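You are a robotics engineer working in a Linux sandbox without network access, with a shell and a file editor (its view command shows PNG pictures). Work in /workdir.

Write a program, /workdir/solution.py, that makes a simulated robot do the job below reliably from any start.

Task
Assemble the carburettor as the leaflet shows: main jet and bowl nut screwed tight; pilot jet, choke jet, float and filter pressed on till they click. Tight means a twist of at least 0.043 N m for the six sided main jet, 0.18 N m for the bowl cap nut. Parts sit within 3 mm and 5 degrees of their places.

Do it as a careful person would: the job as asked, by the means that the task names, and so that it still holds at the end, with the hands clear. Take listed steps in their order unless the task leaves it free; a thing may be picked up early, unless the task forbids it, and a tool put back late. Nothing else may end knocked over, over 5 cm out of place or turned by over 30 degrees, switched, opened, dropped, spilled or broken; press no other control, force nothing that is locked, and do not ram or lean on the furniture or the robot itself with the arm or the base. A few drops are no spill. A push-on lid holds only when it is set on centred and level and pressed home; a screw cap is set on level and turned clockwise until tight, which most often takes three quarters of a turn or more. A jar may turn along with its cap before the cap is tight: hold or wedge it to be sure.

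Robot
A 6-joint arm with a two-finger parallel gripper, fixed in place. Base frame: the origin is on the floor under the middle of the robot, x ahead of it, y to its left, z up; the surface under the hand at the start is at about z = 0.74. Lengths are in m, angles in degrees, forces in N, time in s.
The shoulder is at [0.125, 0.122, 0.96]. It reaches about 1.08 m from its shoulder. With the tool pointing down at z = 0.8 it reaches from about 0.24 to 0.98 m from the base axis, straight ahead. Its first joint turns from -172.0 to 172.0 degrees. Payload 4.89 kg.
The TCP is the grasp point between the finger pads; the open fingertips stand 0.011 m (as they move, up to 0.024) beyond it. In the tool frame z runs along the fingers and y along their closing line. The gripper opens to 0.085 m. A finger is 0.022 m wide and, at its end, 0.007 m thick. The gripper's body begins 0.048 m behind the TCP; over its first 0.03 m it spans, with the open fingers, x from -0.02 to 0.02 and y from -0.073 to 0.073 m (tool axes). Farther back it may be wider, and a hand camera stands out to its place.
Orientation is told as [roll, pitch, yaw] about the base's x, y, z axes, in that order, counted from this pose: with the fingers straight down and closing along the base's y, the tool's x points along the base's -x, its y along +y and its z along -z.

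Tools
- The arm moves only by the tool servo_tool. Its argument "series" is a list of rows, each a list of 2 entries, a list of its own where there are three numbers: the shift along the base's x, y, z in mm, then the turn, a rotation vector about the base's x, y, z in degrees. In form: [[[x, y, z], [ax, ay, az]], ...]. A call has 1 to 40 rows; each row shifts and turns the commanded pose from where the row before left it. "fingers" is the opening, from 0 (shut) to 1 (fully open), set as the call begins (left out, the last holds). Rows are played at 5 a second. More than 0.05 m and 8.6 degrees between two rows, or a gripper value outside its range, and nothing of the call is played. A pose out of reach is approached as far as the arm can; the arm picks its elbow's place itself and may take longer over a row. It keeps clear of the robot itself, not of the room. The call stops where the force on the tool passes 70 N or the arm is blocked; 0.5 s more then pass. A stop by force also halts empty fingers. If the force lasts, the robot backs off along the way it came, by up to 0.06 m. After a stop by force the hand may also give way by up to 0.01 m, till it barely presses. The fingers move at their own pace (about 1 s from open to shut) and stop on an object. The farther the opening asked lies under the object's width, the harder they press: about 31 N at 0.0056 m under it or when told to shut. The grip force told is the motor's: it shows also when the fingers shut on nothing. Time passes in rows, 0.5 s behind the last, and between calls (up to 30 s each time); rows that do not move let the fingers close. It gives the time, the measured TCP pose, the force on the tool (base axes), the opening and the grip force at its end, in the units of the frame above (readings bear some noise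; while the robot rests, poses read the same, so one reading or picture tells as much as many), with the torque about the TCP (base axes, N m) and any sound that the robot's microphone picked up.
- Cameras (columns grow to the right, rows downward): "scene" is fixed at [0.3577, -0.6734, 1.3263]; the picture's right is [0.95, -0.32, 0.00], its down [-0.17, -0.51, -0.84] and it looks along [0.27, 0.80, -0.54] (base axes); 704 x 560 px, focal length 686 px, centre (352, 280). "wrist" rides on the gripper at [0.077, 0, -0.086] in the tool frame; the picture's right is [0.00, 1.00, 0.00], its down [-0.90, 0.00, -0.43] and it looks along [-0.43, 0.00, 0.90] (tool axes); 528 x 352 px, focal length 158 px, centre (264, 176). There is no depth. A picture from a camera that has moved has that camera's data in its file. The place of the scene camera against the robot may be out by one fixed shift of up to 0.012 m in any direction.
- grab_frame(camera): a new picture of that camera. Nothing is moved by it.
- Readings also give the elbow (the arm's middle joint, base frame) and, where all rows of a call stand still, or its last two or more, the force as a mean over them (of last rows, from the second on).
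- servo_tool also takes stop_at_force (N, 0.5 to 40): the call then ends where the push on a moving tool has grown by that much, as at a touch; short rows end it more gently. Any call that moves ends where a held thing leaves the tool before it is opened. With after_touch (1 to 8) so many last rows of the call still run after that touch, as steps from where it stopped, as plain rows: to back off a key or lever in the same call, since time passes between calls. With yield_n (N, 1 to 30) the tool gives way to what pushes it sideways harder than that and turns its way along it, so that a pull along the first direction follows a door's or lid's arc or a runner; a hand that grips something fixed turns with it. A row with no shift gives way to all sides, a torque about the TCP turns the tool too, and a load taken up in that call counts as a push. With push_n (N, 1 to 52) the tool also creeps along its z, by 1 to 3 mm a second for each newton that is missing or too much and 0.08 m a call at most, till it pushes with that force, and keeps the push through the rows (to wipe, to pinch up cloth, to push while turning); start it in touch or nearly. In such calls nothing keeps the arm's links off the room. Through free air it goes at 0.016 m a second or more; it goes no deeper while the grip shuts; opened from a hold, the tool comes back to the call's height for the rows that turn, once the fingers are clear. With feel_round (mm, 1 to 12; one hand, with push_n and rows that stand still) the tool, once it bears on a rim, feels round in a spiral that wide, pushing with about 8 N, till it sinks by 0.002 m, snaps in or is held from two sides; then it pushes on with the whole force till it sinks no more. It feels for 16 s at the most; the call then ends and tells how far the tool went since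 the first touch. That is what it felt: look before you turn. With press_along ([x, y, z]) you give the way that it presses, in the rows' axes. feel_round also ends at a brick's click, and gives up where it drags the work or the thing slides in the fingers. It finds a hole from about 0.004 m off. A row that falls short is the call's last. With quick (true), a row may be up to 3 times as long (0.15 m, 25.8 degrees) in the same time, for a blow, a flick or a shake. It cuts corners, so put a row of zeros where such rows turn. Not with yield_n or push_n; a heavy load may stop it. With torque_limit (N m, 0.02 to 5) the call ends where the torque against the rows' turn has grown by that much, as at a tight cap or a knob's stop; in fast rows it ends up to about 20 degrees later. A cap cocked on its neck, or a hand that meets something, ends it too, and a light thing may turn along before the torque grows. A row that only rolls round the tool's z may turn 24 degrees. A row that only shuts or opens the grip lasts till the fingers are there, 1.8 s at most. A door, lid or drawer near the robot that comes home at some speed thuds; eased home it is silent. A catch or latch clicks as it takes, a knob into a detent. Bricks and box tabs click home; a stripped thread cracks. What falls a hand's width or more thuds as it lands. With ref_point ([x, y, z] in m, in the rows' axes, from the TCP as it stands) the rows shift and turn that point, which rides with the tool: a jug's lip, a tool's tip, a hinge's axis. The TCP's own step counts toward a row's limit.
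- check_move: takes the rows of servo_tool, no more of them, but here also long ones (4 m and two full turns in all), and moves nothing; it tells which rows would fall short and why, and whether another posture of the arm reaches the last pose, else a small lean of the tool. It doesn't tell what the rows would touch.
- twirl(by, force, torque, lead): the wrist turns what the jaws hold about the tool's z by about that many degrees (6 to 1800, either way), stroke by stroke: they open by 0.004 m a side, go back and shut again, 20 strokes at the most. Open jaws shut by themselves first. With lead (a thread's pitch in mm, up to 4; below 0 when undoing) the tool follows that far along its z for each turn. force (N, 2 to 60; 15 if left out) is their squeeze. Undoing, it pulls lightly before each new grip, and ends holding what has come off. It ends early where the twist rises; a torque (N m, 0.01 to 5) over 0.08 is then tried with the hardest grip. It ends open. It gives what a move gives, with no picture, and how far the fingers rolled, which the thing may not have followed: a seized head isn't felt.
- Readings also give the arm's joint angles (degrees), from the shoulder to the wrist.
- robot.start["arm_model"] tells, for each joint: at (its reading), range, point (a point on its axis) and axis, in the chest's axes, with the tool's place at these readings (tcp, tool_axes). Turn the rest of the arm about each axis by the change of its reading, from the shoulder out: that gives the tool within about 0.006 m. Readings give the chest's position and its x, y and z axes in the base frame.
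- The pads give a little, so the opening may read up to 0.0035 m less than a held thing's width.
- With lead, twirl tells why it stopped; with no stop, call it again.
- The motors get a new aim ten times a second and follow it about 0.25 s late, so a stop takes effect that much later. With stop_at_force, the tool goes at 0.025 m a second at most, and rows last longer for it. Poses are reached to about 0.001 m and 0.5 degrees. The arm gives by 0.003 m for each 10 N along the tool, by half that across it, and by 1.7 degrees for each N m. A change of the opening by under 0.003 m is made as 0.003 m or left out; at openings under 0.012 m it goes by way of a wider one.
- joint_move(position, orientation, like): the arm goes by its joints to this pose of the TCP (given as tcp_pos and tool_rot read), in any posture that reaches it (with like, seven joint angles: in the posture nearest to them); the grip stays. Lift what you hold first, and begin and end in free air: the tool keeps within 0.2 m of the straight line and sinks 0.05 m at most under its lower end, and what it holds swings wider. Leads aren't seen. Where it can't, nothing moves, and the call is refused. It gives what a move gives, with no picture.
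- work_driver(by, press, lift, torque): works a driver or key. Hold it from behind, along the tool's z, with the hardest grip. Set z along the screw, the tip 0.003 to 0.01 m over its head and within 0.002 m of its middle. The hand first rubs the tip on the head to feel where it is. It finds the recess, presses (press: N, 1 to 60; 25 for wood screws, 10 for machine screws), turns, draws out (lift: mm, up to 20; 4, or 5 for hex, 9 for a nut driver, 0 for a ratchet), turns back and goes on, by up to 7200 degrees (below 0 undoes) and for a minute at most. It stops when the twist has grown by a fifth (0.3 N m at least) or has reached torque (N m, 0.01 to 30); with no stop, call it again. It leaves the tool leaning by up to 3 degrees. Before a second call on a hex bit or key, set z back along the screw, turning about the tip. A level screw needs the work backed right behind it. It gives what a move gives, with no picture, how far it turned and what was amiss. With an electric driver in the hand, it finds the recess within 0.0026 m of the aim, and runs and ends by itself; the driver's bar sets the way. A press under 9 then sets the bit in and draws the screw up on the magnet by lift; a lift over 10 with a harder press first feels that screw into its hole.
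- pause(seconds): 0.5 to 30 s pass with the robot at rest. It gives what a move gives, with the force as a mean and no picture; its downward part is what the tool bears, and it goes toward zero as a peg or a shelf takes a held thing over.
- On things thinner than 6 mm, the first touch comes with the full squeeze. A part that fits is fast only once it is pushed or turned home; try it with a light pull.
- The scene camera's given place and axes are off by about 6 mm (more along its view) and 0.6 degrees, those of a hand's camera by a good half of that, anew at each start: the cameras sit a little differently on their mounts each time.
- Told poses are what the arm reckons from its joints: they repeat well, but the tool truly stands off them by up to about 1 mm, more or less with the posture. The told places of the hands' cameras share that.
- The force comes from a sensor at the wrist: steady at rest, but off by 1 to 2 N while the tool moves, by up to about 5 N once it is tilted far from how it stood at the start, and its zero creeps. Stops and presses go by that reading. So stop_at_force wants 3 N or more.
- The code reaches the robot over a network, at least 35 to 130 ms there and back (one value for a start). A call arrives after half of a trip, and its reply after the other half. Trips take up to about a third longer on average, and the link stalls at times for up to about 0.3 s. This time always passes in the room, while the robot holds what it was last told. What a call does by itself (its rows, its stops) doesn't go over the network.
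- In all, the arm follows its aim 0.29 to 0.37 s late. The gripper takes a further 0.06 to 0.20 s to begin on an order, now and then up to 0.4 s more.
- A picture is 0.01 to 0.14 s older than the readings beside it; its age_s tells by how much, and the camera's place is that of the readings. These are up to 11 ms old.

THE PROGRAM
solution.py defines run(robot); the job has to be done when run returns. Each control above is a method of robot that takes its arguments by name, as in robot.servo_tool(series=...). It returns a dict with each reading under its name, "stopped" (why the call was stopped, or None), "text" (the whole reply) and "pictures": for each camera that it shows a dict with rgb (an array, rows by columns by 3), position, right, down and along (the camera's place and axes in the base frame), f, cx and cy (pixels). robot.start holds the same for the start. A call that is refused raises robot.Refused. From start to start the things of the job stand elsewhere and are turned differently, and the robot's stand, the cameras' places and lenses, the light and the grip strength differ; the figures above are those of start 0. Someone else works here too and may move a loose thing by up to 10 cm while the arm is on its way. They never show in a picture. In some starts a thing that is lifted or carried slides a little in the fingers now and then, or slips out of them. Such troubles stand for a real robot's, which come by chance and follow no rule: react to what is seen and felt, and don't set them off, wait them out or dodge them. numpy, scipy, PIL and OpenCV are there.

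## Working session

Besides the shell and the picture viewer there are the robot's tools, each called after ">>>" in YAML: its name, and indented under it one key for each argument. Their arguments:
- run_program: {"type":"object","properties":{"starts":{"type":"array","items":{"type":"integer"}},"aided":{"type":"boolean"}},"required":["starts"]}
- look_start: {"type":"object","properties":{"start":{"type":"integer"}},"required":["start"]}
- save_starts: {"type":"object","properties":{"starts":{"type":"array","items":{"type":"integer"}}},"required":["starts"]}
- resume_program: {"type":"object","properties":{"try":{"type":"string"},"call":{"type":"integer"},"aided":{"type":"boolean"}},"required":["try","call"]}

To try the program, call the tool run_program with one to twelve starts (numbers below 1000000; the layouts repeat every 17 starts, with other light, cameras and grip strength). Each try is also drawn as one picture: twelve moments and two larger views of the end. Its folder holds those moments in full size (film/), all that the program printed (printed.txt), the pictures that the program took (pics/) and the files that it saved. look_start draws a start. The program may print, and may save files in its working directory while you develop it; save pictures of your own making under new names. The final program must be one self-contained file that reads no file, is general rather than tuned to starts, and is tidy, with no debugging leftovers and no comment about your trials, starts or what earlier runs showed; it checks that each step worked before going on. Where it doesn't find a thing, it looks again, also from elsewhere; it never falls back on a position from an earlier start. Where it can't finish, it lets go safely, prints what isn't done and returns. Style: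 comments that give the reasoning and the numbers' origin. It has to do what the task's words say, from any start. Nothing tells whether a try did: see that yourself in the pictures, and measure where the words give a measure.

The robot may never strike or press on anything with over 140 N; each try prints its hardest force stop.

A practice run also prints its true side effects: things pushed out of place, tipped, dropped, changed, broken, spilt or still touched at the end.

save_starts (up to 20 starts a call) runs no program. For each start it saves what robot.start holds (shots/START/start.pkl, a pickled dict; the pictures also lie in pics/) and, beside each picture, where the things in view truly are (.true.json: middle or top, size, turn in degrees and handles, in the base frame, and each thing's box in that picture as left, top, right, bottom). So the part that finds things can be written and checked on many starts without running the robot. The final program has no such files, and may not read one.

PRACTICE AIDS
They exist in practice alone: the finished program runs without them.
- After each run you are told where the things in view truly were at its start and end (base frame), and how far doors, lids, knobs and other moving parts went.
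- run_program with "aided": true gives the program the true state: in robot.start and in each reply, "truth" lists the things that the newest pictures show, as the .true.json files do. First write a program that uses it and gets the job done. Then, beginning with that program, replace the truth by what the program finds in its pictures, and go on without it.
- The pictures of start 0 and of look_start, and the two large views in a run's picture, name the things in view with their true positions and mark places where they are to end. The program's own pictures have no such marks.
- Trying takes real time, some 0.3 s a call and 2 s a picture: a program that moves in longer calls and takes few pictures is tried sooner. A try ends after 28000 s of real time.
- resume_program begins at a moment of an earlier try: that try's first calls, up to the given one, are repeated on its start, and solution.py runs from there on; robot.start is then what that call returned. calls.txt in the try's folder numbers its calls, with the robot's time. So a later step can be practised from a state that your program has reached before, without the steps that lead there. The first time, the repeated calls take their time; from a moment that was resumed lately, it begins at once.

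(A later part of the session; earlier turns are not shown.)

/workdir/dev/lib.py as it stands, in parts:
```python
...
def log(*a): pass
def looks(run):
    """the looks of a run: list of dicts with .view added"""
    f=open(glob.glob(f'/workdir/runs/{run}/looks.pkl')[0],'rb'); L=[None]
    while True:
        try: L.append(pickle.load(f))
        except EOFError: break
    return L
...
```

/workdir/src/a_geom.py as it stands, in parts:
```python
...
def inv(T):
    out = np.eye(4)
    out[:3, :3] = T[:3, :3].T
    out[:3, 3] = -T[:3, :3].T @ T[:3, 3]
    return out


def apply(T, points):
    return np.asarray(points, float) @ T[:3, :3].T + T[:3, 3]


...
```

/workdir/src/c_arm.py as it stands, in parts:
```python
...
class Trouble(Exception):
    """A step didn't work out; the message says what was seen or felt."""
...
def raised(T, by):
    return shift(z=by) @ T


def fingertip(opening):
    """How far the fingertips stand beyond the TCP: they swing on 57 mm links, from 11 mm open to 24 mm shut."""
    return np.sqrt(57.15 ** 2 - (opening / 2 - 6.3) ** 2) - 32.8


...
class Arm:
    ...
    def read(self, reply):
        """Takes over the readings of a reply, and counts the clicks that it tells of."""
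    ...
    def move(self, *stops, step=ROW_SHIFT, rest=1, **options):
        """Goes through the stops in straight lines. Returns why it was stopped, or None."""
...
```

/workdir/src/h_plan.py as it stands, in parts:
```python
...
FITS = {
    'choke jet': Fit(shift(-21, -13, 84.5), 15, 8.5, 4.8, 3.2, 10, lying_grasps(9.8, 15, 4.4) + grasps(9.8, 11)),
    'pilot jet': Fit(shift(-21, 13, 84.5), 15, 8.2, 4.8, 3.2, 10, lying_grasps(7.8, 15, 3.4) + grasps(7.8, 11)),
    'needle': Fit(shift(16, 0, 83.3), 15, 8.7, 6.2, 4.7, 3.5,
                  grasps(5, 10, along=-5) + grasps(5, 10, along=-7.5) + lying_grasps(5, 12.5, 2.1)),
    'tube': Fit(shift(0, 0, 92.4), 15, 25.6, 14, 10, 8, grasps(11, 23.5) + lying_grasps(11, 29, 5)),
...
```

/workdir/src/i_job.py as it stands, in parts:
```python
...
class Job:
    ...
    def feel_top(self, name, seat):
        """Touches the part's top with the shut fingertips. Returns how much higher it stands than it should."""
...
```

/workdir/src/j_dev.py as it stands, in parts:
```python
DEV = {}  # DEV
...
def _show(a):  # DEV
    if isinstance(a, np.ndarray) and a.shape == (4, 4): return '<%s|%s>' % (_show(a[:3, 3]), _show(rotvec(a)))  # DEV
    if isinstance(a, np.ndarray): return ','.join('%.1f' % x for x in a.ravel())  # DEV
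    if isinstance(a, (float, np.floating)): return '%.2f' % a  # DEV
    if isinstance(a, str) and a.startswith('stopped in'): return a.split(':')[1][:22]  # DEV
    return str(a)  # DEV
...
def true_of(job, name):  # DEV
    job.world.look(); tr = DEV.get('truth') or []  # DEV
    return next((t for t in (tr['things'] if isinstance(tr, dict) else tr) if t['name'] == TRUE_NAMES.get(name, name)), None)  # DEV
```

```bash
cd /workdir && cat src/b_models.py src/d_hand.py; cat dev/t81.py dev/t82.py; cat dev/lg.sh dev/callof.sh
```

```text
# ---------------------------------------------------------------------------
# The things. Sizes are measured from camera pictures, to about 0.2 mm.
# A part's z runs along its axis as assembled, from its lower end up.
# ---------------------------------------------------------------------------

TABLE = 740.0  # as told; measured anew from the body


def along_y(corners, z):
    return apply(shift(z=z) @ turn(x=-90), corners)


def along_x(corners, y, z):
    return apply(shift(y=y, z=z) @ turn(y=90), corners)


def body_solids():
    """Origin on the table under the tower; x points to the forks and the leaflet."""
    solids = [('red', box(-49.7, 49.7, -64.8, 64.8, 0, 6)),             # foot plate
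              ('grey', rod(24, 6, 12, sides=32)),                       # collar
              ('grey', rod(19, 12, 50, sides=32)),                      # post
              ('grey', slab(outline(33.1, 29.1, 6), 75, 80)),           # flange, which bears the gasket
              ('grey', slab(outline(29.6, 25.6, 3.1), 80, 84)),         # deck, which centres it
              ('grey', box(-22, 22, -20, 20, 60, 75)),                  # neck
              ('grey', box(19.2, 33.2, -57.5, -20, 68, 73)),            # inlet arm
              ('brass', rod(2.55, 73, 85.5, 26.1, -50.5)),              # spigot for the filter
              ('grey', along_y(rod(24.1, 33, 54.3, sides=40), 51.8)),   # barrel, in four lengths
              ('grey', along_y(lathe([(17.4, 27), (24.1, 33)], sides=40), 51.8)),
              ('grey', along_y(rod(20, -30, 30, sides=40), 51.8)),
              ('grey', along_y(rod(17.4, -51.6, -30, sides=40), 51.8)),
              ('brass', along_x(rod(7, -39.3, -34.6), 0, 44)),          # knob, its spring and its boss
              ('black', along_x(rod(3.5, -34.6, -26), 0, 44)),
              ('grey', along_x(rod(4.7, -26, -10), 0, 44))]
    solids += [('steel', rod(5.5, 6, 10, x, y, 6)) for x in (-39.2, 39.2) for y in (-54.1, 54.1)]   # bolts
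    # Choke socket, pilot socket, tower and needle seat, each with its dark bore.
    for colour, x, y, r, bore, top in (('grey', -21, -13, 6, 3.4, 93), ('grey', -21, 13, 5.25, 2.55, 92.7),
                                       ('grey', 0, 0, 7, 4.8, 118), ('brass', 16, 0, 5, 2.85, 92)):
        solids += [(colour, rod(r, 84, top, x, y)), ('black', rod(bore, top - 1, top + 0.1, x, y))]
    # The two forks that take the float's pin.
    for y in (-17, 17):
        solids += [('grey', box(x0, x1, y - 1.9, y + 1.9, z0, z1)) for x0, x1, z0, z1 in
                   ((20.5, 28.5, 84, 98.9), (20.5, 22.65, 98.9, 104.4), (26.35, 28.5, 98.9, 104.4))]
    return solids


def float_solids():
    """Two black lobes, joined by a brass plate to the steel hinge pin."""
    solids = []
    for side in (-1, 1):
        middle = (side * 15.85, -5.35)
        solids.append(('black', np.vstack([slab(outline(6.45, 15.15, 2, 3) + middle, 1.2, 17.4),
                                           slab(outline(5.25, 13.95, 1, 3) + middle, 0, 18.6)])))
    return solids + [('steel', along_x(rod(1.5, -20, 20, sides=16), 17.6, 12.2)),
                     ('brass', box(-12.3, 12.3, 4.7, 17.6, 11.7, 12.7))]


def circle(r):
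    return rod(r, 0, 1)[:24, :2]


# Name, spacing of the samples along its edges (about a pixel of a close picture), solids.
SHAPES = {name: Shape(solids, spacing) for name, spacing, solids in (
    ('body', 1.5, body_solids()),
    ('choke jet', 0.8, [('steel', lathe([(2.1, 0), (2.6, 0.5), (2.6, 8.2)])), ('green', rod(4.9, 8.2, 19))]),
    ('pilot jet', 0.8, [('brass', lathe([(1.35, 0), (1.85, 0.5), (1.85, 8)])), ('brass', rod(3.9, 8, 19))]),
    ('needle', 0.8, [('pink', lathe([(1, 0), (2.2, 3)])), ('steel', lathe([(2.5, 3), (2.5, 15.1), (2.1, 15.5)]))]),
    ('tube', 0.8, [('brass', rod(3.4, 0, 26)), ('brass', rod(5.5, 26, 32)), ('brass', rod(2.6, 31, 32.1))]),
    ('main jet', 0.8, [('brass', lathe([(2.1, 0), (2.5, 0.4), (2.5, 4.7)])),
                       ('brass', apply(turn(z=30), rod(5.15, 4.7, 12.6, sides=6)))]),
    ('float', 1.0, float_solids()),
    ('gasket', 1.5, [('orange', c) for c in ring(outline(30.1, 34, 7), outline(26.1, 30, 3), 0, 1.5)]),
    ('bowl', 1.5, [('grey', c) for c in ring(outline(29.1, 33.2, 6.2, 3), outline(26.3, 30.4, 3.4, 3), 0, 28.5)]
     + [('grey', slab(outline(29.1, 33.2, 6.2, 3), 28.5, 31)), ('black', rod(7.2, 30, 31.1)),
        ('black', slab(outline(26.4, 30.5, 3.4, 3), 28.4, 29)), ('black', rod(7.2, 28.2, 28.4))]),
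    ('washer', 1.0, [('red', c) for c in ring(circle(12.1), circle(7.35), 0, 2)]),
    ('nut', 1.0, [('brass', apply(turn(z=30), lathe([(12.7, 0), (12.7, 21.1), (11.3, 23)], sides=6))),
                  ('brass', rod(7.1, -0.1, 1))]),
    ('filter', 1.0, [('black', rod(6.3, 0, 15.2)), ('white', rod(3, 42, 52)),
                     ('cream', lathe([(9, 15.2), (11, 17.2), (11, 40), (9, 42)]))]),
    ('jet block', 4.0, [('wood', box(-70, 70, -50, 50, 0, 10)), ('wood', box(43, 47, 9, 41, 10, 17))]),
    ('ribbed board', 3.0, [('wood', box(-45, 45, -20, 20, 0, 6)), ('wood', box(-45, 45, -16, -8, 6, 14)),
                           ('wood', box(-45, 45, 8, 16, 6, 14))]),
    ('peg block', 3.0, [('wood', box(-25, 25, -25, 25, 0, 10)), ('wood', rod(2.5, 10, 17))]),
    ('fuse block', 4.0, [('pine', box(-65, 65, -55, 55, 0, 16)), ('pine', box(-48, 48, -38, 38, 16, 24))]),
    ('leaflet', 8.0, [('white', np.array([(x, y, z) for x, z in ((0, 0), (193, 0), (193, 265))
                                          for y in (-210, 210)], float))]),
)}
SHAPES['other leaflet'] = SHAPES['leaflet']   # the fuses have one too


# ---------------------------------------------------------------------------
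# Room for the hand.
# ---------------------------------------------------------------------------

def hand_boxes(opening):
    """Boxes round the hand in the tool frame: (x0, x1, y0, y1, z0, z1, wanted gap).

    The sizes are those told of the gripper and its camera, and the rest as the cameras show them.
    With a pair of openings, the boxes hold the fingers all the way between the two.
    """
    face, wide = np.min(opening) / 2, np.max(opening) / 2
    tip, short = fingertip(2 * face), fingertip(2 * wide)
    finger = [(-11, 11, face, wide + 7, short - 38, tip, 0.0),               # pad
              (-7.5, 7.5, face, wide + 13.5, short - 40, tip - 6, 0.0),      # its backing
              (-14, 14, face, wide + 32, short - 66, tip - 39, 1.0),         # knuckle
              (-20, 20, 0, max(wide + 32, 62), -100, tip - 62, 2.0)]         # links
    return np.array(finger + [(x0, x1, -y1, -y0, z0, z1, gap) for x0, x1, y0, y1, z0, z1, gap in finger]
                    + [(-40, 40, -40, 40, -200, -75, 3.0),               # gripper body and flange
                       (-56, -35, -18, 18, -122, -84, 3.0),              # its plug
                       (35, 75, -10, 10, -132, -100, 3.0),               # camera stalk
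                       (70, 88, -14, 14, -118, -84, 3.0),                # camera
                       (65, 99, -14, 14, -108, -88, 3.0)], float)


WRIST_RADIUS = 85.0   # holds each wrist joint's housing, with a gap

# Spacing of the points that stand for a thing, and the gap to keep from it.
# The leaflet stands loose and is placed least exactly.
OBSTACLES = {'leaflet': (9.0, 12.0), 'other leaflet': (9.0, 12.0),
             'fuse block': (6.0, 5.0), 'jet block': (4.0, 1.0),
             'ribbed board': (3.0, 1.0), 'peg block': (3.0, 1.0), 'bowl': (3.0, 0.5), 'body': (2.5, 0.0)}
SKINS = {name: shape.skin(OBSTACLES.get(name, (2.0,))[0]) for name, shape in SHAPES.items()}


class Room:
    """Tells the room round the hand (mm, 15 at most) among things at the given poses.

    A plan keeps a reserve from the arm's limits, for what a last look may change in it.
    """

    def __init__(self, arm, table, poses, failed=(), reserve=6):
        self.arm, self.table, self.failed, self.reserve = arm, table, failed, reserve
        self.clouds = [apply(pose, SKINS[name]) for name, pose in poses.items()]
        self.gaps = [OBSTACLES.get(name, (0, 0.5))[1] for name in poses]
        self.middles = np.array([apply(pose, SHAPES[name].middle) for name, pose in poses.items()]).reshape(-1, 3)
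        self.radii = np.array([SHAPES[name].radius for name in poses])

    def __call__(self, T, opening, load=None, floor=np.inf):
        """`load`: corners of a held part in the tool frame. `floor`: a level that the fingers may touch."""
        _, roll, stretch, joints = self.arm.posture(T)
        # The last joint ends near 170 degrees, and the elbow can't be quite straight. Nearer than 194 mm
        # to the first joint's axis, the wrist meets the arm's own stand.
        nearest = norm(joints[:, :2] - self.arm.base[:2]).min()
        if min(168 - abs(roll), 500 * (0.982 - stretch), nearest - 194) < self.reserve:
            return -99.0
        boxes = hand_boxes(opening)
        if load is not None:
            boxes = np.vstack([boxes, np.r_[np.c_[load.min(0), load.max(0)].ravel(), 0]])
        middle, half = (boxes[:, 1:6:2] + boxes[:, 0:6:2]) / 2, (boxes[:, 1:6:2] - boxes[:, 0:6:2]) / 2
        bottom = apply(T, middle)[:, 2] - half @ np.abs(T[2, :3]) - boxes[:, 6]
        grazing = (boxes[:, 6] == 0) & (bottom > floor - 1)

        def distances(points):
            out = np.abs(points[:, None] - middle) - half
            excused = np.outer(points @ T[2, :3] + T[2, 3] < floor + 0.8, grazing)
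            return (norm(np.maximum(out, 0)) + np.minimum(out.max(2), 0) - boxes[:, 6] + 15 * excused).min(1)

        least = min(15.0, bottom[~grazing].min() - self.table, joints[:, 2].min() - WRIST_RADIUS - self.table)
        # Only points within 27 mm count: the 15 mm that are told, and the widest gap.
        low, high = (middle - half).min(0) - 27, (middle + half).max(0) + 27
        near_hand = distances(apply(inv(T), self.middles)) < self.radii + 27
        for cloud, gap, centre, radius, near in zip(self.clouds, self.gaps, self.middles, self.radii, near_hand):
            for joint in joints[norm(joints - centre) < radius + WRIST_RADIUS + 27]:
                least = min(least, norm(cloud - joint).min() - gap - WRIST_RADIUS)
            if near:
                local = apply(inv(T), cloud)
                local = local[((local > low) & (local < high)).all(1)]
                if len(local):
                    least = min(least, distances(local).min() - gap)
        return least

    def from_above(self, T, opening, wanted=15.0, floor=np.inf, aside=(0, 0)):
        """The least room on the way down to T; gives up where it's less than `wanted`.

        The way is straight, or begins `aside` and slants in between the heights of 40 and 6 mm.
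        """
        least = self(T, opening, floor=floor)
        for height in (8, 20, 40, 70, 110):
            if least < wanted:
                break
            least = min(least, self(shift(*ramp(height, 6, 40) * np.array(aside), height) @ T, opening, floor=floor))
        # A pose that has failed before comes last.
        for U in self.failed:
            if norm((T - U)[:3, 3]) < 6 and norm(rotvec(T @ inv(U))) < 20:
                least = min(least, 0.4 * min(least, 2))
        return least
exec(open('/workdir/dev/lib.py').read())
out={}
for f in sorted(glob.glob(f'/workdir/runs/{sys.argv[1]}/looks.pkl')):
    run=f.split('/')[-2]; L=looks(run)[1:]; last={}
    for d in L:
        tr=d['truth'] or []
        for t in (tr['things'] if isinstance(tr,dict) else tr):
            n=NAMES.get(t['name'],t['name'])
            if n in PARTS and (n in d['fitted']): last[n]=t
    B=L[-1]['poses']['body']
    for n in PARTS[:-1]:
        if n in last:
            want=apply(B@FITS[n].seat,SHAPES[n].middle); out.setdefault(n,[]).append((norm(np.array(last[n]['centre'])*1000-want),last[n]['tilt'],run))
        else: out.setdefault(n,[]).append((np.nan,np.nan,run))
for n,r in out.items():
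    a=np.array([x[:2] for x in r],float); k=~np.isnan(a[:,0])
    print('%-10s seen %d/%d'%(n,k.sum(),len(a)),'worst off %.1f (%s) worst tilt %.0f'%(np.nanmax(a[:,0]),r[np.nanargmax(a[:,0])][2],np.nanmax(a[:,1])) if k.any() else '')
exec(open('/workdir/dev/lib.py').read())
for f in sorted(glob.glob(f'/workdir/runs/{sys.argv[1]}/looks.pkl')):
    run=f.split('/')[-2]; L=looks(run)[1:]; s=[]; B=L[-1]['poses']['body']
    for d in L:
        tr=d['truth'] or []
        for t in (tr['things'] if isinstance(tr,dict) else tr):
            if t['name']=='float needle' and 'needle' in d['fitted']:
                e=(len(d['fitted']),int(t['tilt']))
                if not s or s[-1]!=e: s.append(e)
                c=apply(inv(B),np.array(t['centre'])*1000)
    if s and (max(x[1] for x in s)>=int(sys.argv[2])): print(run,s,c.round(1))
#!/bin/bash
# lg.sh run regex : compact log
grep -E "$2" /workdir/runs/$1/log.txt | sed -E 's/ the force on the tool/ F/; s/the twist at the wrist rose.*/TQ/; s/body <([^|]*)\|[^>]*>/b\1/; s/np.float64//; s/^ +//; s/-0\.0([,>| ])/0\1/g; s/([<,| ])0\.0([,>| ])/\10\2/g' | cut -c1-${3:-130}
#!/bin/bash
# callof.sh RUN picture : call number of that picture
grep grab_frame /workdir/runs/$1/calls.txt | sed -n "$2p"
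```

```bash
cd /workdir && cat src/g_world.py; python3 dev/t82.py '06[34]*' 0
```

```text
# ---------------------------------------------------------------------------
# Looking round and getting about.
# ---------------------------------------------------------------------------

CONVINCING = 0.33  # a thing that is there has a likeness of 0.4 to 0.8, most others under 0.3
CLEAR = 40.0       # the hand passes over all loose things, of which the tallest is the tube (32 mm)
BOARDS = ('fuse block', 'jet block', 'peg block', 'ribbed board')
ALIKE = ('pilot jet', 'main jet')   # small and all brass
WRIST_EYE, WRIST_GAZE = np.array([77.0, 0, -86]), np.array([-0.43, 0, 0.9])   # as told, in the tool's frame


def aimed(target, yaw, lean, distance):
    """The tool pose whose camera has the target in the middle of its picture, from this distance."""
    return shift(*target) @ turn(z=yaw) @ turn(y=lean) @ DOWN @ shift(*-WRIST_EYE - distance * WRIST_GAZE)


class World:
    """Where the things are believed to be, and the looks and moves that keep that up to date."""

    def __init__(self, arm):
        self.arm, self.camera = arm, Camera()
        self.table, self.bench = TABLE, None
        self.poses = {}
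        self.fitted = set()
        self.leads = {}        # other places where a thing may be
        self.origins = {}      # where each part that has been in the hand was first taken
        self.first_views = []  # the bench as it was before that
        self.used = []         # places where a part has been laid down
        # What has gone wrong with the part in work:
        self.misses = []       # places where the fingers shut on nothing, or found no room
        self.failed = []       # tool poses from which it could not be taken
        self.leniency = 0.0    # how much less likeness will do, after searches in vain
        self.tried = []        # camera places from which it has been looked for in this search

    @property
    def body(self):
        return self.poses['body']

    def others(self, *without):
        """[(shape, pose), ...] of all things but these."""
        return [(SHAPES[name], pose) for name, pose in self.poses.items() if name not in without]

    def room(self, *without):
        poses = {name: T for name, T in self.poses.items() if name not in without}
        return Room(self.arm, self.table, poses, self.failed)

    def foot(self, name, pose=None):
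        """The point of the table under a thing's middle."""
        return np.r_[apply(self.poses[name] if pose is None else pose, SHAPES[name].middle)[:2], self.table]

    def free_spots(self, name, near):
        """Points of the bench round the body with room for a part, the roomiest and nearest first."""
        x, y = np.mgrid[-200:61:20, -320:321:20]
        spots = apply(self.body, np.c_[x.ravel(), y.ravel(), np.zeros(x.size)])
        clutter = np.vstack([apply(T, SKINS[n])[:, :2] for n, T in self.poses.items() if n != name])
        gap = np.minimum(cKDTree(clutter).query(spots[:, :2])[0], inside(self.bench[1], spots) - 25)
        gap -= SHAPES[name].radius
        merit, found = np.minimum(gap, 50) - 0.04 * norm(spots - near), []
        # Where a part has been laid before, it has evidently not helped.
        merit -= 10 * sum(norm(spots - spot) < 30 for spot in self.used)
        for k in np.argsort(-merit):
            if gap[k] > 8 and all(norm(spots[k] - spot) > 45 for spot in found):
                found.append(spots[k])
        return found[:6]

    def look(self):
        picture = self.arm.robot.grab_frame(camera='wrist')['pictures']['wrist']
        return View(picture, self.camera, (self.arm.pose, self.arm.width))

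    def ways(self, start, end):
        """Lists of corners from one pose to another, the most direct and lowest first."""
        def lifted(T, height):
            poses = (raised(T, z) for z in np.linspace(max(height - T[2, 3], 0), 0, 8))
            return next((U for U in poses if self.arm.posture(U)[2] < 0.97), T)

        middle = shift(*(start + end)[:3, 3] / 2) @ turn(z=heading(end[:3, 3])) @ DOWN
        upright = shift(*end[:3, 3]) @ turn(z=lean_and_yaw(end)[1]) @ DOWN
        back = shift(*-150 * self.body[:3, 0])
        for between in ([], [middle], [upright], [back @ middle, back @ end], [back @ start, back @ upright]):
            for height in (0, 60, 90, 130, 170, 220, 280, 340):
                yield [lifted(T, self.table + height) for T in (start, *between, end)]

    def travel(self, goal, load=None):
        """Up, across and down to the goal, no higher than it takes to keep 8 mm from everything.

        Nearer than that, the hand goes slowly and stops at a touch. With a load, it goes at 0.12 m
        a second: a part that slips out then falls near by.
        """
        arm, room = self.arm, Room(self.arm, self.table + CLEAR - 12, self.poses, reserve=0)
        opening = arm.opening, arm.width
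        above = next((T for T in (raised(goal, z) for z in range(0, 200, 8)) if room(T, opening, load) >= 8), goal)
        for way in self.ways(arm.aim, above):
            poses = way[:1] + [T for A, B in zip(way, way[1:]) for T in arm.between(A, B, 15)]
            if all(room(T, opening, load) >= 8 for T in poses[::-1]):
                # The arm lags behind its aim, so it rests for two rows at each corner, lest that be cut.
                corners = [T for T in way if min(np.abs(T - U).max() for U in (arm.aim, above)) > 0.01]
                step = ROW_SHIFT if load is None else 24
                if (arm.move(*[T for T in corners for _ in range(3)], above, step=step, rest=2)
                        or above[2, 3] > goal[2, 3] and arm.lower(goal[2, 3], 6, 5)):
                    raise Trouble('the hand met something on its way')
                return
        raise Trouble('there is no free way for the hand')

    def look_from(self, poses):
        """Pictures from those of the poses that leave room, raised if need be."""
        views, room = [], self.room()
        self.arm.opening = FULL_OPENING
        for pose in poses:
            for T in (raised(pose, height) for height in (0, 30, 70)):
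                if room(T, FULL_OPENING) >= 10:
                    self.travel(T)
                    views.append(self.look())
                    break
        return views

    def find_body(self):
        """Finds the body, the leaflets, and how the wrist camera truly sits."""
        def best(view, centre, reach):
            # The body looks much the same from behind, but it is set up to face the robot.
            found = [(score, T) for score, T in find([view], 'body', centre, reach) if T[:2, 0] @ T[:2, 3] > 0]
            return found[0][1] if found and found[0][0] > 0.25 else None

        def overview(T):
            # At 320 mm the fingertips pass over the leaflets, which are 265 mm tall.
            high = raised(self.arm.aim, max(self.table + 320 - self.arm.aim[2, 3], 0))
            self.arm.move(high, T @ shift(z=320) @ DOWN, rest=2)
            return self.look()

        def guesses():
            yield best(View(self.arm.robot.start['pictures']['scene'], Camera()), np.array([600, 0, TABLE]), 700)
            for swing in (0, -40, 40, -80, 80):
                place = turn(z=swing) @ shift(620, 0, TABLE)
                yield best(overview(place), place[:3, 3], 350)

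        for guess in (T for T in guesses() if T is not None):
            view = overview(guess)
            self.camera.balance(view, guess)
            body = best(view, guess[:3, 3], 80)
            if body is not None:
                self.poses = {'body': body}
                self.find_leaflets([view])
                # Views that differ in yaw and lean tell the camera's place apart from the body's.
                views = self.look_from(body @ aimed((0, 0, 85), yaw, lean, 190) for yaw, lean in
                                       ((-90, 0), (-60, -25), (0, 20), (0, -20), (60, -25), (90, 0)))
                body = refine(views, SHAPES['body'], body, (4, 4, 1, 0, 0, 2), (10, 6, 3, 2, 1), calibrate=True)
                body = refine(views, SHAPES['body'], body, (2, 2, 2, 0, 0, 1), (1, 0, 0, 0), calibrate=True)
                if len(views) > 3 and likeness(views, SHAPES['body'], body) > CONVINCING:
                    self.poses['body'], self.table = body, body[2, 3]
                    return [view] + views
            self.camera = Camera()
        raise Trouble('the carburettor body was not found')

    def find_leaflets(self, views):
        """They stand loose and tall, so they are known before the hand comes down."""
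        poses = sorted(find_leaflets(views, self.body), key=lambda T: norm((T - self.body)[:3, 3]))
        self.poses.update(zip(('leaflet', 'other leaflet'), poses))

    def sweep(self, yaw=0):
        """Pictures of the whole bench from about 240 mm up: 1.5 mm a pixel, which shows the needle."""
        front = [shift(-100, y, 165) @ turn(z=yaw) for y in (300, 100, -100, -300)]
        back = [shift(60, y, 160) @ turn(y=-15) @ turn(z=yaw) for y in (-300, -100, 100, 300)]
        return self.look_from(self.body @ T @ DOWN for T in front + back)

    def survey(self):
        """Finds all things, the large ones first, as they hide and mimic the small ones."""
        close = self.find_body()
        wide = self.sweep()
        self.find_leaflets(wide + close[:1])
        self.bench = find_bench(wide + close[:1], self.body)
        by_size = ('fuse block', 'jet block', 'bowl', 'peg block', 'gasket', 'float', 'filter', 'washer', 'nut',
                   'choke jet', 'tube', *ALIKE, 'needle')
        self.first_views = wide + close
        self.take_stock(self.first_views, by_size)
        missing = [name for name in by_size + ('ribbed board',) if name not in self.poses]
        if missing:
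            self.take_stock(self.sweep(70) + wide, missing)
        # The jet block's rib hardly shows, but the washer lies on it.
        if 'jet block' in self.poses and 'washer' in self.poses:
            if apply(inv(self.poses['jet block']), self.foot('washer'))[0] < 0:
                self.poses['jet block'] = self.poses['jet block'] @ turn(z=180)

    def take_stock(self, views, names, fallen=False, centre=None, reach=480):
        """Looks for these things in the views. Notes the likeliest pose of each, and other leads."""
        centre = self.body[:3, 3] if centre is None else centre
        alike = {}
        for name in names:
            others = self.others(*names[names.index(name):], *alike)
            found = self.weigh(name, find(views, name, centre, reach, others, self.bench, 10, fallen), others)
            self.leads[name] = []
            for score, pose in found:
                point = self.foot(name, pose)
                new = all(norm(point - lead) > 10 for lead in self.leads[name])
                if new and score > CONVINCING - 0.07 - self.leniency:
                    self.leads[name].append(point)
            found = [candidate for candidate in found if candidate[0] > CONVINCING]
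            if name in ALIKE and set(ALIKE) <= set(names):
                alike[name] = found
                if len(alike) == 2:
                    self.share_out(alike)
                    alike = {}
            elif found:
                self.poses[name] = found[0][1]
                # The gasket hides much of its board, but is set out squarely on it.
                if name == 'gasket' and self.poses[name][2, 3] > self.table + 13 and 'ribbed board' not in self.poses:
                    self.poses['ribbed board'] = raised(self.poses[name], -14)

    def weigh(self, name, found, others):
        """Marks down unlikely candidates: one that would stick in the body's foot, an untouched part that
        doesn't rest as parts are set out, and for a fallen one, whatever looked like it before it fell
        (such as the corner of a board)."""
        shape, weighed = SHAPES[name], []
        for score, pose in found:
            if pose[2, 3] < self.table + 40:
                depth = -SHAPES['body'].distances(apply(inv(self.body) @ pose, shape.corners)).min()
                score -= 0.05 * np.clip(depth - 1.2, 0, 3)
            if name not in self.origins:
                score -= 0.08 * (abs(pose[2, 2] - RESTS[name][0][0][2, 2]) > 0.5)
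            elif score > 0.2 and norm(self.foot(name, pose) - self.origins[name]) > shape.radius + 8:
                before = best_views(self.first_views, apply(pose, shape.middle), shape.radius, others)
                score -= max((likeness(before, shape, pose, others) or 0) - 0.2, 0)
            weighed.append((score, pose))
        return sorted(weighed, key=lambda f: -f[0])

    def share_out(self, found):
        """The two brass jets look alike: each gets the place that suits the pair best."""
        (one, ones), (other, others) = found.items()
        pairs = [(a + b, A, B) for a, A in ones + [(0, None)] for b, B in others + [(0, None)]
                 if A is None or B is None or norm(self.foot(one, A) - self.foot(other, B)) > 8]
        _, A, B = max(pairs, key=lambda pair: pair[0])
        self.poses.update({name: T for name, T in ((one, A), (other, B)) if T is not None})

    def look_at(self, target, distances, clear=lambda eye: True):
        """Two pictures of a point, from as near as there is room and from different sides."""
        room, views = self.room(), []
        for _ in range(2):
            swing, roll = self.arm.posture(self.arm.aim)[:2]
            rolls = sorted(range(-150, 151, 30), key=lambda r: abs(r - np.clip(roll, -100, 100)))
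            for T in (aimed(target, swing - r, lean, distance)
                      for distance in distances for lean in (0, -15, 15) for r in rolls):
                eye = apply(T, WRIST_EYE)
                if (all(norm(eye - view.eye) > 0.5 * distances[0] for view in views)
                        and room.from_above(T, FULL_OPENING, 10) >= 10 and clear(eye)):
                    views += self.look_from([T])
                    break
        return views

    def look_closely(self, point, name, distances=(150, 185, 230, 290)):
        """Pictures of the place where a thing is thought to be: unhidden and from new sides, if that can be."""
        target, others = point + (0, 0, BLOTS[name][2]), self.others(name)
        rim = target + rod(min(SHAPES[name].radius, 20), 0, 0, sides=6)[:6]
        for share, apart in ((0.1, 40), (0.1, 0), (0.6, 0), (1.1, 0)):
            views = self.look_at(target, distances, lambda eye: hidden(rim, eye, others).mean() < share
                                 and all(norm(eye - old) >= apart for old in self.tried))
            if views:
                break
        self.tried += [view.eye for view in views]
        return views

    def recognise(self, name, point, wanted):
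        """Looks closely whether the part is at this place with the wanted likeness. Returns the views if it is."""
        rivals = [n for n in ALIKE if n != name and n not in self.fitted] if name in ALIKE else []
        rivals_here = [n for n in rivals if n in self.poses and norm(self.foot(n) - point) < 7]
        others = self.others(name, *rivals_here)
        # This near the tower, it can only lie on top of the body.
        if norm(point - self.body[:3, 3]) < 35:
            views = self.look_from(self.body @ aimed((0, 0, 90), yaw, 0, 170) for yaw in (-135, -45, 45, 135))
            found, wanted = find_on_body(views, name, self.body, others), min(wanted, 0.35)
        else:
            views = self.look_closely(point, name)
            found = find(views, name, point, SHAPES[name].radius + 12, others, self.bench, 3, True)
        found = self.weigh(name, found, others)
        log('  see', name, [round(float(f[0]), 2) for f in found[:4]])  # DEV
        if not found:
            return None
        score, pose = polish(views, name, found[0][1], others)
        # A middling fit may mean that it leans on something, above all once it has fallen. That is tried
        # from the best candidate for each way of resting, and believed only if it fits clearly better.
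        if score < (0.62 if name in self.origins else 0.4):
            starts = {tuple(T[2, :3].round(1)): T for _, T in found[::-1]}
            free_score, free = leaning(views, name, list(starts.values()), self.table, others)
            askew = max(norm(free[2, :3] - pose[2, :3]) / 0.12, abs(underside(name, free) - underside(name, pose)) / 2)
            if askew > 1 and free_score > max(score + 0.06, 0.42):
                log('  leaning', score, free_score, free)  # DEV
                score, pose = free_score, free
        if self.weigh(name, [(score, pose)], others)[0][0] < wanted:
            return None
        pose = right_way_up(views, name, pose, others)
        for rival in rivals:
            better = find(views, rival, self.foot(name, pose), 6, self.others(name, rival), self.bench, 1, True)
            log('  rival', [round(float(f[0]), 2) for f in better[:2]])  # DEV
            if better and better[0][0] > score + 0.02:
                self.poses[rival] = better[0][1]
                return None
        self.poses[name] = pose
        return views

    def locate(self, name, last_seen=None):
        """Finds a part for grasping: where it was, else round there, else anywhere on the bench.

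        Stage 0 looks at its last place, 1 and 2 look round that (someone may move a thing by 100 mm, and
        a fallen one rolls), and 3 to 5 sweep the bench from three sides.
        The wider the search has been, and the more often in vain, the less likeness is asked.
        """
        self.tried = []
        if last_seen is None and name in self.poses:
            last_seen = self.foot(name)
        for stage, wanted in enumerate((0.44, 0.42, 0.4, 0.37, CONVINCING, CONVINCING)):
            fallen = name in self.origins or stage > 3
            if stage in (1, 2) and last_seen is not None:
                views = self.look_closely(last_seen, name, (220, 290) if stage == 1 else (290, 350))
                self.take_stock(views, [name], fallen, last_seen, 130 * stage)
            elif stage > 2:
                self.take_stock(self.sweep(70 * (stage - 4)), [name], fallen)
            leads = [self.foot(name)] if name in self.poses else []
            leads += [p for p in self.leads.pop(name, [])[:3] if all(norm(p - lead) > 10 for lead in leads)]
            if stage in (2, 5) and name in self.origins:
                leads.append(self.body[:3, 3])
            for point in leads:
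                self.poses.pop(name, None)
                # Where it could not be taken three times, something else looks like it.
                if sum(norm(point - miss) < 5 for miss in self.misses) < 3:
                    views = self.recognise(name, point, wanted - self.leniency)
                    if views:
                        self.check_neighbours(views, name)
                        return views
        self.leniency += 0.05
        raise Lost('it was not found on the bench')

    def check_neighbours(self, views, name):
        """Someone may have moved a thing: those that these views show to be gone are looked for anew."""
        for other in [n for n in self.poses if n in PARTS + BOARDS and n != name and n not in self.fitted]:
            shape, pose, point = SHAPES[other], self.poses[other], self.foot(other)
            near = [view for view in best_views(views, point + (0, 0, 10), shape.radius, self.others(other))
                    if view.lookup(view.open, apply(pose, shape.corners)).all()]
            if (near and norm(point - self.foot(name)) < 220
                    and (likeness(near, shape, pose, self.others(other)) or 1) < 0.12):
                log('  gone?', other)  # DEV
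                wider = views + self.look_closely(point, other, (250, 320))
                # A part that isn't found again here is looked for when its turn comes.
                if other in PARTS:
                    del self.poses[other]
                self.take_stock(wider, [other], other in PARTS, point, 130)
063_start164 [(3, 0)] [15.9 -0.2 91.2]
063_start165 [(3, 0), (4, 0), (5, 0), (6, 0), (7, 0), (8, 0), (9, 0), (10, 0)] [16.1 -0.6 91.8]
063_start167 [(3, 8), (4, 8), (5, 8), (6, 8), (7, 8), (8, 8), (9, 8), (10, 8)] [15.9  0.9 91.9]
063_start168 [(3, 0), (4, 0), (5, 0), (6, 0), (7, 0), (8, 0), (9, 0), (10, 0)] [15.6  0.6 91.9]
063_start169 [(3, 0), (4, 0), (5, 0), (6, 0), (7, 0), (8, 0), (9, 0), (10, 0)] [15.9 -0.1 91.8]
063_start170 [(3, 0), (4, 0), (5, 0), (6, 0), (7, 0), (8, 0), (9, 0), (10, 0)] [15.8 -0.6 91.9]
063_start178 [(3, 0), (4, 0)] [16.1  0.2 92. ]
064_start171 [(3, 0), (4, 0), (5, 0), (6, 0), (7, 0), (8, 0), (9, 0), (10, 0)] [15.6  0.1 91.1]
064_start172 [(3, 0), (4, 0), (5, 0), (6, 0), (7, 0), (8, 0), (9, 0), (10, 0)] [16.2  0.5 91.9]
064_start173 [(3, 0), (4, 0), (5, 0), (6, 0), (7, 0), (8, 0), (9, 0), (10, 0)] [16.5  0.9 91.8]
064_start174 [(3, 0)] [15.7  1.1 91.7]
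064_start175 [(3, 0)] [16.2 -0.5 91.3]
064_start176 [(3, 6), (4, 6), (5, 6), (6, 6), (7, 6), (8, 6), (9, 6), (10, 6)] [16.5  0.  91.5]
064_start181 [(3, 0), (4, 0), (5, 0), (6, 0), (7, 0), (8, 0), (9, 0), (10, 0)] [16.  -0.7 91.1]
064_start182 [(3, 0), (4, 0), (5, 0), (6, 0), (7, 0), (8, 0), (9, 0), (10, 0)] [16.1  0.4 91.7]
064_start184 [(3, 0), (4, 0), (5, 0), (6, 0), (7, 0), (8, 0), (9, 0), (10, 0)] [16.  -0.3 90.2]
064_start185 [(3, 0), (5, 0)] [15.7  0.3 91.5]
064_start186 [(3, 0), (4, 0), (5, 0), (6, 0), (7, 0), (8, 0), (9, 0), (10, 0)] [15.5 -0.6 91.2]
```

```bash
cd /workdir && for r in 063_start167 064_start176 057_start153 057_start156 056_start140 064_start171 064_start172; do echo == $r; dev/lg.sh $r 'needle|aimed' 170 | grep -A8 'plan needle' | head -24; done
```

```text
== 063_start167
207 p27 plan needle <-153.3,-34.1,0|0.0,0,0.4> ((2.3), 0) TRUE 0,-0.3,0.1 tilt 0
212 p28 last look needle 0.78 TRUE 0,-0.3,0.1 tilt 0
220 p28 grip needle 4.80 38.80
229 p30 hover needle b0,0.2,0 TRUE -0.1,0,0.2 tilt 1
233 p30 aimed <0.1,0.1,11.9|0.8,0.6,0>
236 p30 offer needle 0.00 0 <-0.2,0.5,5.1|0.7,0.6,0> 0,-0.2,0.3  F
249 p30 feel needle 0.58  F
251 p30 done needle
350 p44 aimed <0,0,29.1|0.8,0.1,0.4>
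== 064_start176
210 p27 plan needle <29.4,-127.3,0|0,0.0,0.5> ((2.3), 0) TRUE 0.5,0.2,-0.2 tilt 0
218 p28 last look needle 0.73 TRUE 0.5,0.2,-0.2 tilt 0
225 p28 grip needle 4.80 21.80
233 p30 hover needle b-0.1,0.1,0.1 TRUE 0.9,-0.2,-0.8 tilt 2
235 p30 aimed <-0.1,0.1,12.2|0,0.0,0.1>
237 p30 offer needle 0.00 0 <0.2,0,4.4|0,0.0,0> 0,0.1,1.5 None
250 p30 feel needle 0.30  F
251 p30 done needle
279 p35 aimed <0.1,0,28.6|-0.6,-0.3,-0.3>
== 057_start153
277 p31 plan needle <-80.3,-131.9,0|0,0.0,0.9> ((2.4), 0) TRUE -0.3,1.5,-0.7 tilt 0
282 p32 last look needle 0.57 TRUE -0.3,1.5,-0.7 tilt 0
290 p32 grip needle 4.80 37.30
298 p34 hover needle b0.2,0.1,0.1 TRUE -0.3,0.3,-0.8 tilt 0
301 p34 aimed <0.1,-0.1,12.0|-0.4,0.6,0.2>
303 p34 offer needle 0.00 0 <-0.1,0.2,4.3|-0.4,0.6,0.2> 0.5,0.6,1.7 None
317 p34 feel needle 0.64  F
318 p34 done needle
358 p39 aimed <0.1,0.2,28.6|0.3,-0.6,-0.1>
== 057_start156
199 p27 plan needle <-93.7,6.6,0|0.0,0,0.1> ((2.4), 0) TRUE -0.7,0.4,-0.1 tilt 0
208 p28 last look needle 0.58 TRUE -0.7,0.4,-0.1 tilt 0
217 p28 grip needle 4.80 40.80
225 p30 hover needle b0.2,-0.1,0 TRUE 0.2,-0.5,-0.5 tilt 1
228 p30 aimed <0.2,0.1,11.2|-0.7,0.3,0>
230 p30 offer needle 0.00 0 <0.4,-0.1,5.1|-0.7,0.3,0> -0.2,0.3,0.9  F
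243 p30 feel needle 0.29  F
245 p30 done needle
276 p35 aimed <-0.2,-0.1,28.4|0.5,0.7,-0.3>
== 056_start140
223 p27 plan needle <-187.4,-57.3,0|0.0,0,0.4> ((2.3), 0) TRUE -0.2,1.3,-0.2 tilt 0
230 p28 last look needle 0.58 TRUE -0.2,1.3,-0.2 tilt 0
237 p28 grip needle 4.80 21.90
246 p30 hover needle b0.1,0.3,0 TRUE 0.2,1.9,-0.1 tilt 2
250 p30 aimed <-0.1,0.1,11.7|0.5,0.3,0.1>
252 p30 offer needle 0.00 0 <-0.4,-0.3,3.8|0.4,0.3,0.1> -1.1,-0.4,0.6 None
267 p30 feel needle 0.30  F
268 p30 done needle
299 p35 aimed <-0.2,0.1,28.4|-0.2,-0.5,0.1>
== 064_start171
314 p35 plan needle <97.0,119.5,0|0,0,-0.7> ((2.3), 0) TRUE -1.2,0.4,-0.7 tilt 0
318 p36 last look needle 0.58 TRUE -1.2,0.4,-0.7 tilt 0
328 p36 grip needle 4.80 39.80
335 p38 hover needle b0,0.1,0 TRUE -0.8,0,-0.9 tilt 1
339 p38 aimed <0,0,12.1|-0.1,1.0,-0.3>
342 p38 offer needle 0.00 0 <-0.6,-0.1,3.9|-0.1,1.0,-0.3> -0.3,0.9,0.3 None
354 p38 feel needle 0.10  F
355 p38 done needle
386 p43 aimed <-0.1,0.2,28.4|0.1,-0.5,-0.2>
== 064_start172
214 p31 plan needle <80.5,225.8,0|0.0,0,-0.1> ((2.3), 0) TRUE 0.4,0.2,0.2 tilt 0
220 p32 last look needle 0.55 TRUE 0.4,0.2,0.2 tilt 0
228 p32 grip needle 4.80 30.20
236 p34 hover needle b0.0,0,0.1 TRUE -0.3,0.4,0.8 tilt 1
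240 p34 aimed <0.4,0.5,11.9|0.3,0.8,0>
242 p34 offer needle 0.00 0 <0.1,0.2,4.9|0.2,0.8,0> 0,-0.6,1.5 None
255 p34 feel needle 0.15  F
257 p34 done needle
284 p39 aimed <0,0.1,28.5|0.5,0.2,0>
```

```bash
cd /workdir && dev/callof.sh 063_start167 30; n=$(dev/callof.sh 063_start167 30 | awk '{print $1}' | tr -d ':'); grep -A16 -E "^ *$n[ :]" runs/063_start167/calls.txt | cut -c1-170; cat dev/upto.py; cat build.sh final.sh
cat > dev/t83.py <<'E'
exec(open('/workdir/dev/lib.py').read())
import re
rows=[]
for f in sorted(glob.glob(f'/workdir/runs/{sys.argv[1]}/looks.pkl')):
    run=f.split('/')[-2]; L=looks(run)[1:]; tl=None
    for d in L:
        tr=d['truth'] or []
        for t in (tr['things'] if isinstance(tr,dict) else tr):
            if t['name']=='float needle' and 'needle' in d['fitted']: tl=t['tilt']
    lg=open(f'/workdir/runs/{run}/log.txt').read()
    fe=re.findall(r'feel needle (\S+)',lg); of=re.findall(r'offer needle \S+ \S+ <(\S+)\|(\S+)>',lg); pl=re.findall(r'plan needle \S+ \(\S+ (\d+)\)',lg); hv=re.findall(r'hover needle.*tilt (\d+)',lg)
    if tl is not None and fe: rows.append((tl,float(fe[-1]),run,of[-1] if of else None,pl[-1:],hv[-1:]))
for r in sorted(rows): print(*r)
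E
python3 dev/t83.py '0[56][3467]_*' | awk '{print}' | cut -c1-110
```

```text
108 229.0 s grab_frame
108 229.0 s grab_frame
109 230.6 s servo_tool
110 231.9 s servo_tool
111 233.3 s servo_tool
112 235.7 s servo_tool
113 237.2 s servo_tool
114 238.8 s servo_tool
115 242.4 s servo_tool
116 243.8 s servo_tool
117 245.1 s servo_tool
118 246.8 s servo_tool
119 249.1 s servo_tool
120 250.6 s servo_tool
121 254.9 s servo_tool
122 255.0 s grab_frame
123 258.4 s servo_tool
124 258.5 s grab_frame


def _assemble(job):  # DEV
    job.world.survey()  # DEV
    log('survey', {n: job.world.foot(n)[:2].round().tolist() for n in job.world.poses}, job.world.leads.get('needle'))  # DEV
    for k in range(2):  # DEV
        try:  # DEV
            job.world.locate('needle'); log('FOUND', job.world.foot('needle'), job.world.told('needle')); print('found', job.arm.reply['time'], job.world.foot('needle'), job.world.told('needle')); return  # DEV
        except Lost:  # DEV
            print('lost')  # DEV
Job.assemble = _assemble  # DEV
#!/bin/bash
# build.sh [extra files]: concatenates the modules into solution.py
cd /workdir; cat "$@" > solution.py; python3 -c "import ast;ast.parse(open('solution.py').read())"
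#!/bin/bash
# final.sh: the program without development lines
cd /workdir; cat src/[a-i]_*.py | grep -v '# DEV$' > solution.py; python3 -c "import ast;ast.parse(open('solution.py').read())"; grep -n 'DEV\|log(' solution.py | grep -v np.log; wc -l solution.py
0 -0.41 064_start184 ('0.2,0.2,4.8', '0.2,0.5,-0.3') ['0'] ['1']
0 -0.39 064_start181 ('-0.2,-0.8,4.1', '-0.6,-0.3,-0.1') ['0'] ['3']
0 -0.37 063_start164 ('0.1,-0.2,5.0', '0.0,0.2,-0.2') ['0'] ['2']
0 -0.37 064_start175 ('-0.2,-0.2,3.9', '0.2,0.2,0.3') ['0'] ['1']
0 -0.36 056_start141 ('-0.6,-0.5,4.7', '0.5,1.0,0.2') ['0'] ['1']
0 -0.17 057_start158 ('-0.2,-0.3,4.9', '1.1,-0.4,0.1') ['0'] ['1']
0 -0.13 063_start178 ('-0.1,-0.3,5.4', '0.1,0.8,-0.3') ['0'] ['2']
0 -0.1 054_start129 ('-0.2,-0.6,4.8', '-0.2,-0.1,0.5') ['0'] ['0']
0 -0.1 056_start147 ('-0.2,0.1,5.2', '1.1,0.6,0.0') ['0'] ['1']
0 -0.09 063_start165 ('-0.2,-0.0,4.1', '-0.1,0.6,-0.0') ['0'] ['1']
0 -0.09 063_start169 ('-0.3,-0.3,4.9', '-1.2,1.0,-0.2') ['0'] ['1']
0 -0.08 057_start163 ('0.5,0.1,4.6', '1.0,-0.6,-0.2') ['0'] ['1']
0 -0.02 057_start152 ('-0.1,-0.3,5.4', '-1.1,0.0,-0.0') ['0'] ['1']
0 0.02 054_start138 ('-0.0,0.5,4.9', '1.3,0.1,0.1') ['0'] ['1']
0 0.06 053_start124 ('-0.6,-0.2,4.5', '-0.5,-1.0,-0.1') ['0'] ['1']
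0 0.08 054_start131 ('-0.4,-0.6,4.5', '0.0,-0.4,0.0') ['0'] ['1']
0 0.09 054_start139 ('-0.2,0.1,4.1', '0.6,-0.1,0.1') ['0'] ['1']
0 0.1 064_start171 ('-0.6,-0.1,3.9', '-0.1,1.0,-0.3') ['0'] ['1']
0 0.13 064_start182 ('0.1,0.2,4.5', '-0.6,-0.5,0.0') ['0'] ['1']
0 0.15 064_start172 ('0.1,0.2,4.9', '0.2,0.8,0.0') ['0'] ['1']
0 0.15 064_start186 ('0.4,-0.1,4.7', '0.4,-0.1,0.1') ['0'] ['1']
0 0.19 064_start185 ('-0.0,-0.2,4.2', '-1.6,-0.7,0.1') ['0'] ['1']
0 0.32 054_start134 ('-0.5,-0.1,5.7', '-0.8,0.1,0.2') ['0'] ['4']
0 0.33 064_start173 ('0.6,0.5,4.9', '0.1,-0.5,-0.3') ['0'] ['1']
0 0.35 064_start174 ('-0.3,-0.3,4.5', '0.6,0.3,0.1') ['0'] ['1']
0 0.36 054_start130 ('-0.2,-0.1,4.5', '0.1,-0.1,-0.4') ['0'] ['1']
0 0.45 053_start132 ('-0.1,-0.2,3.7', '-0.6,0.9,-0.3') ['0'] ['1']
0 0.46 054_start137 ('-0.2,-0.1,4.2', '-0.0,1.2,0.1') ['0'] ['1']
0 0.49 057_start157 ('-0.1,-0.2,4.5', '0.7,0.4,-0.0') ['0'] ['1']
0 0.54 056_start150 ('-0.3,-0.0,5.5', '0.1,-0.4,-0.2') ['0'] ['2']
0 0.61 054_start127 ('-0.1,-0.1,5.2', '-0.7,0.8,-0.0') ['0'] ['0']
0 0.63 054_start135 ('-0.1,0.2,4.4', '-0.4,-0.1,-0.1') ['0'] ['1']
0 0.63 057_start154 ('0.2,-0.1,4.0', '-0.1,-0.0,0.1') ['0'] ['2']
0 0.67 063_start170 ('0.0,0.1,4.5', '0.1,-0.6,0.1') ['0'] ['0']
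0 0.7 056_start149 ('-0.3,-0.1,3.7', '-0.1,0.4,-0.1') ['0'] ['1']
0 0.73 063_start168 ('0.2,0.0,5.9', '0.0,0.1,-0.1') ['0'] ['2']
0 0.94 056_start148 ('0.0,-0.0,5.2', '-0.8,-0.4,-0.1') ['0'] ['1']
0 1.08 053_start125 ('0.3,-0.0,5.6', '0.2,0.0,0.2') ['0'] ['1']
6 0.3 064_start176 ('0.2,0.0,4.4', '0.0,0.0,-0.0') ['0'] ['2']
6 0.41 056_start142 ('0.0,-0.0,4.1', '-0.4,-1.0,-0.1') ['0'] ['1']
6 0.64 057_start161 ('-0.1,0.1,4.4', '-1.1,-0.3,-0.4') ['0'] ['2']
7 0.37 056_start144 ('-0.1,-0.2,5.6', '0.0,-0.3,0.0') ['0'] ['1']
8 0.58 056_start146 ('0.0,-0.0,4.6', '0.1,-0.3,0.1') ['0'] ['1']
8 0.58 063_start167 ('-0.2,0.5,5.1', '0.7,0.6,0.0') ['0'] ['1']
9 0.29 057_start156 ('0.4,-0.1,5.1', '-0.7,0.3,0.0') ['0'] ['1']
9 0.64 057_start153 ('-0.1,0.2,4.3', '-0.4,0.6,0.2') ['0'] ['0']
9 0.66 054_start136 ('0.4,0.1,4.5', '0.0,-0.1,0.3') ['0'] ['1']
9 0.7 057_start159 ('0.3,0.0,5.2', '0.1,0.0,0.1') ['0'] ['1']
10 0.18 053_start120 ('-0.5,0.1,3.8', '0.2,0.2,-0.0') ['0'] ['1']
10 0.3 056_start140 ('-0.4,-0.3,3.8', '0.4,0.3,0.1') ['0'] ['2']
```

```bash
cd /workdir && cat > dev/n1.py <<'E'


class Done(BaseException): pass  # DEV
def tl(job, tag):  # DEV
    t = true_of(job, 'needle')  # DEV
    print(tag, t and (t['tilt'], _show(apply(inv(job.world.body), np.array(t['centre']) * 1000))), t and {k: v for k, v in t.items() if k not in ('name', 'centre', 'box', 'tilt')} if tag == 'first' else '')  # DEV
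    return t  # DEV
def experiment(job):  # DEV
    arm, w = job.arm, job.world  # DEV
    seat = w.body @ FITS['needle'].seat  # DEV
    tl(job, 'first')  # DEV
    print('tool', _show(inv(w.body) @ arm.pose))  # DEV
    print(job.feel_top('needle', seat)); print('tool', _show(inv(w.body) @ arm.pose), _show(apply(inv(w.body) @ arm.pose, np.array([0, 0, fingertip(0)]))))  # DEV
    arm.move(raised(arm.aim, 25), step=10)  # DEV
    tl(job, 'after feel')  # DEV
    raise Trouble('end')  # DEV
E
echo 063_start167 > dev/resume.txt; ./build.sh src/[a-j]_*.py dev/n1.py
```

```text
(no output)
```

>>> resume_program:
  try: "063_start167"
  call: 114
  aided: true

```text
start 167: the program ran to its end; ended at 253 s after 9 calls; force stops 0; side effects: none; picture: runs/065_start167/film.png
truly, at the start (base frame, m): float needle middle [0.447, -0.125, 0.748], turned 154.0 degrees; emulsion tube middle [0.699, 0.185, 0.756], turned -124.0 degrees; bowl gasket middle [0.52, -0.233, 0.755], turned -69.0 degrees; drilled float bowl middle [0.668, 0.067, 0.756], turned -66.0 degrees; fibre washer middle [0.505, -0.04, 0.758], turned -106.0 degrees; pilot jet middle [0.59, 0.084, 0.744], turned 173.0 degrees; choke jet middle [0.485, -0.138, 0.745], turned 142.0 degrees; six sided main jet middle [0.595, -0.194, 0.744], turned 79.0 degrees; twin float middle [0.558, 0.144, 0.749], turned 175.0 degrees; bowl cap nut middle [0.496, -0.37, 0.751], turned 83.0 degrees; fuel filter middle [0.611, -0.404, 0.751], turned -4.0 degrees; ribbed board middle [0.52, -0.233, 0.747], turned -69.0 degrees; ten amp fuse middle [0.553, -0.49, 0.759], turned -90.0 degrees; peg block middle [0.64, -0.36, 0.748], turned -90.0 degrees; jet block middle [0.494, 0.011, 0.748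], turned -106.0 degrees; thirty amp fuse middle [0.553, -0.52, 0.759], turned -90.0 degrees
truly, at the end (base frame, m): emulsion tube middle [0.699, 0.185, 0.756], turned -124.0 degrees; bowl gasket middle [0.52, -0.233, 0.755], turned -69.0 degrees; drilled float bowl middle [0.732, 0.121, 0.756], turned -69.0 degrees; fibre washer middle [0.505, -0.04, 0.758], turned -106.0 degrees; pilot jet middle [0.579, -0.077, 0.835], turned 148.0 degrees; choke jet middle [0.579, -0.103, 0.835], turned 164.0 degrees; six sided main jet middle [0.595, -0.194, 0.744], turned 79.0 degrees; twin float middle [0.558, 0.144, 0.749], turned 175.0 degrees; bowl cap nut middle [0.496, -0.37, 0.751], turned 83.0 degrees; fuel filter middle [0.611, -0.404, 0.751], turned -4.0 degrees; jet block middle [0.494, 0.011, 0.748], turned -106.0 degrees; carburettor leaflet middle [0.855, -0.163, 0.873], turned -81.0 degrees; ribbed board middle [0.52, -0.233, 0.747], turned -69.0 degrees; peg block middle [0.64, -0.36, 0.748], turned -90.0 degrees
first (8, '15.9,0.9,91.9') {'size': [0.005, 0.005, 0.016], 'yaw': -177.0, 'foot_top_z': [0.824, 0.84]}
tool <21.8,-1.0,147.2|-23.2,-178.0,-1.2>
0.6831610581039058
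tool <21.2,-0.1,123.5|-0.4,179.9,0.2> 21.2,-0.1,99.5
after feel (8, '15.9,0.9,91.9') 
end
Not fitted: needle, tube, main jet, float, gasket, bowl, washer, nut, filter
```

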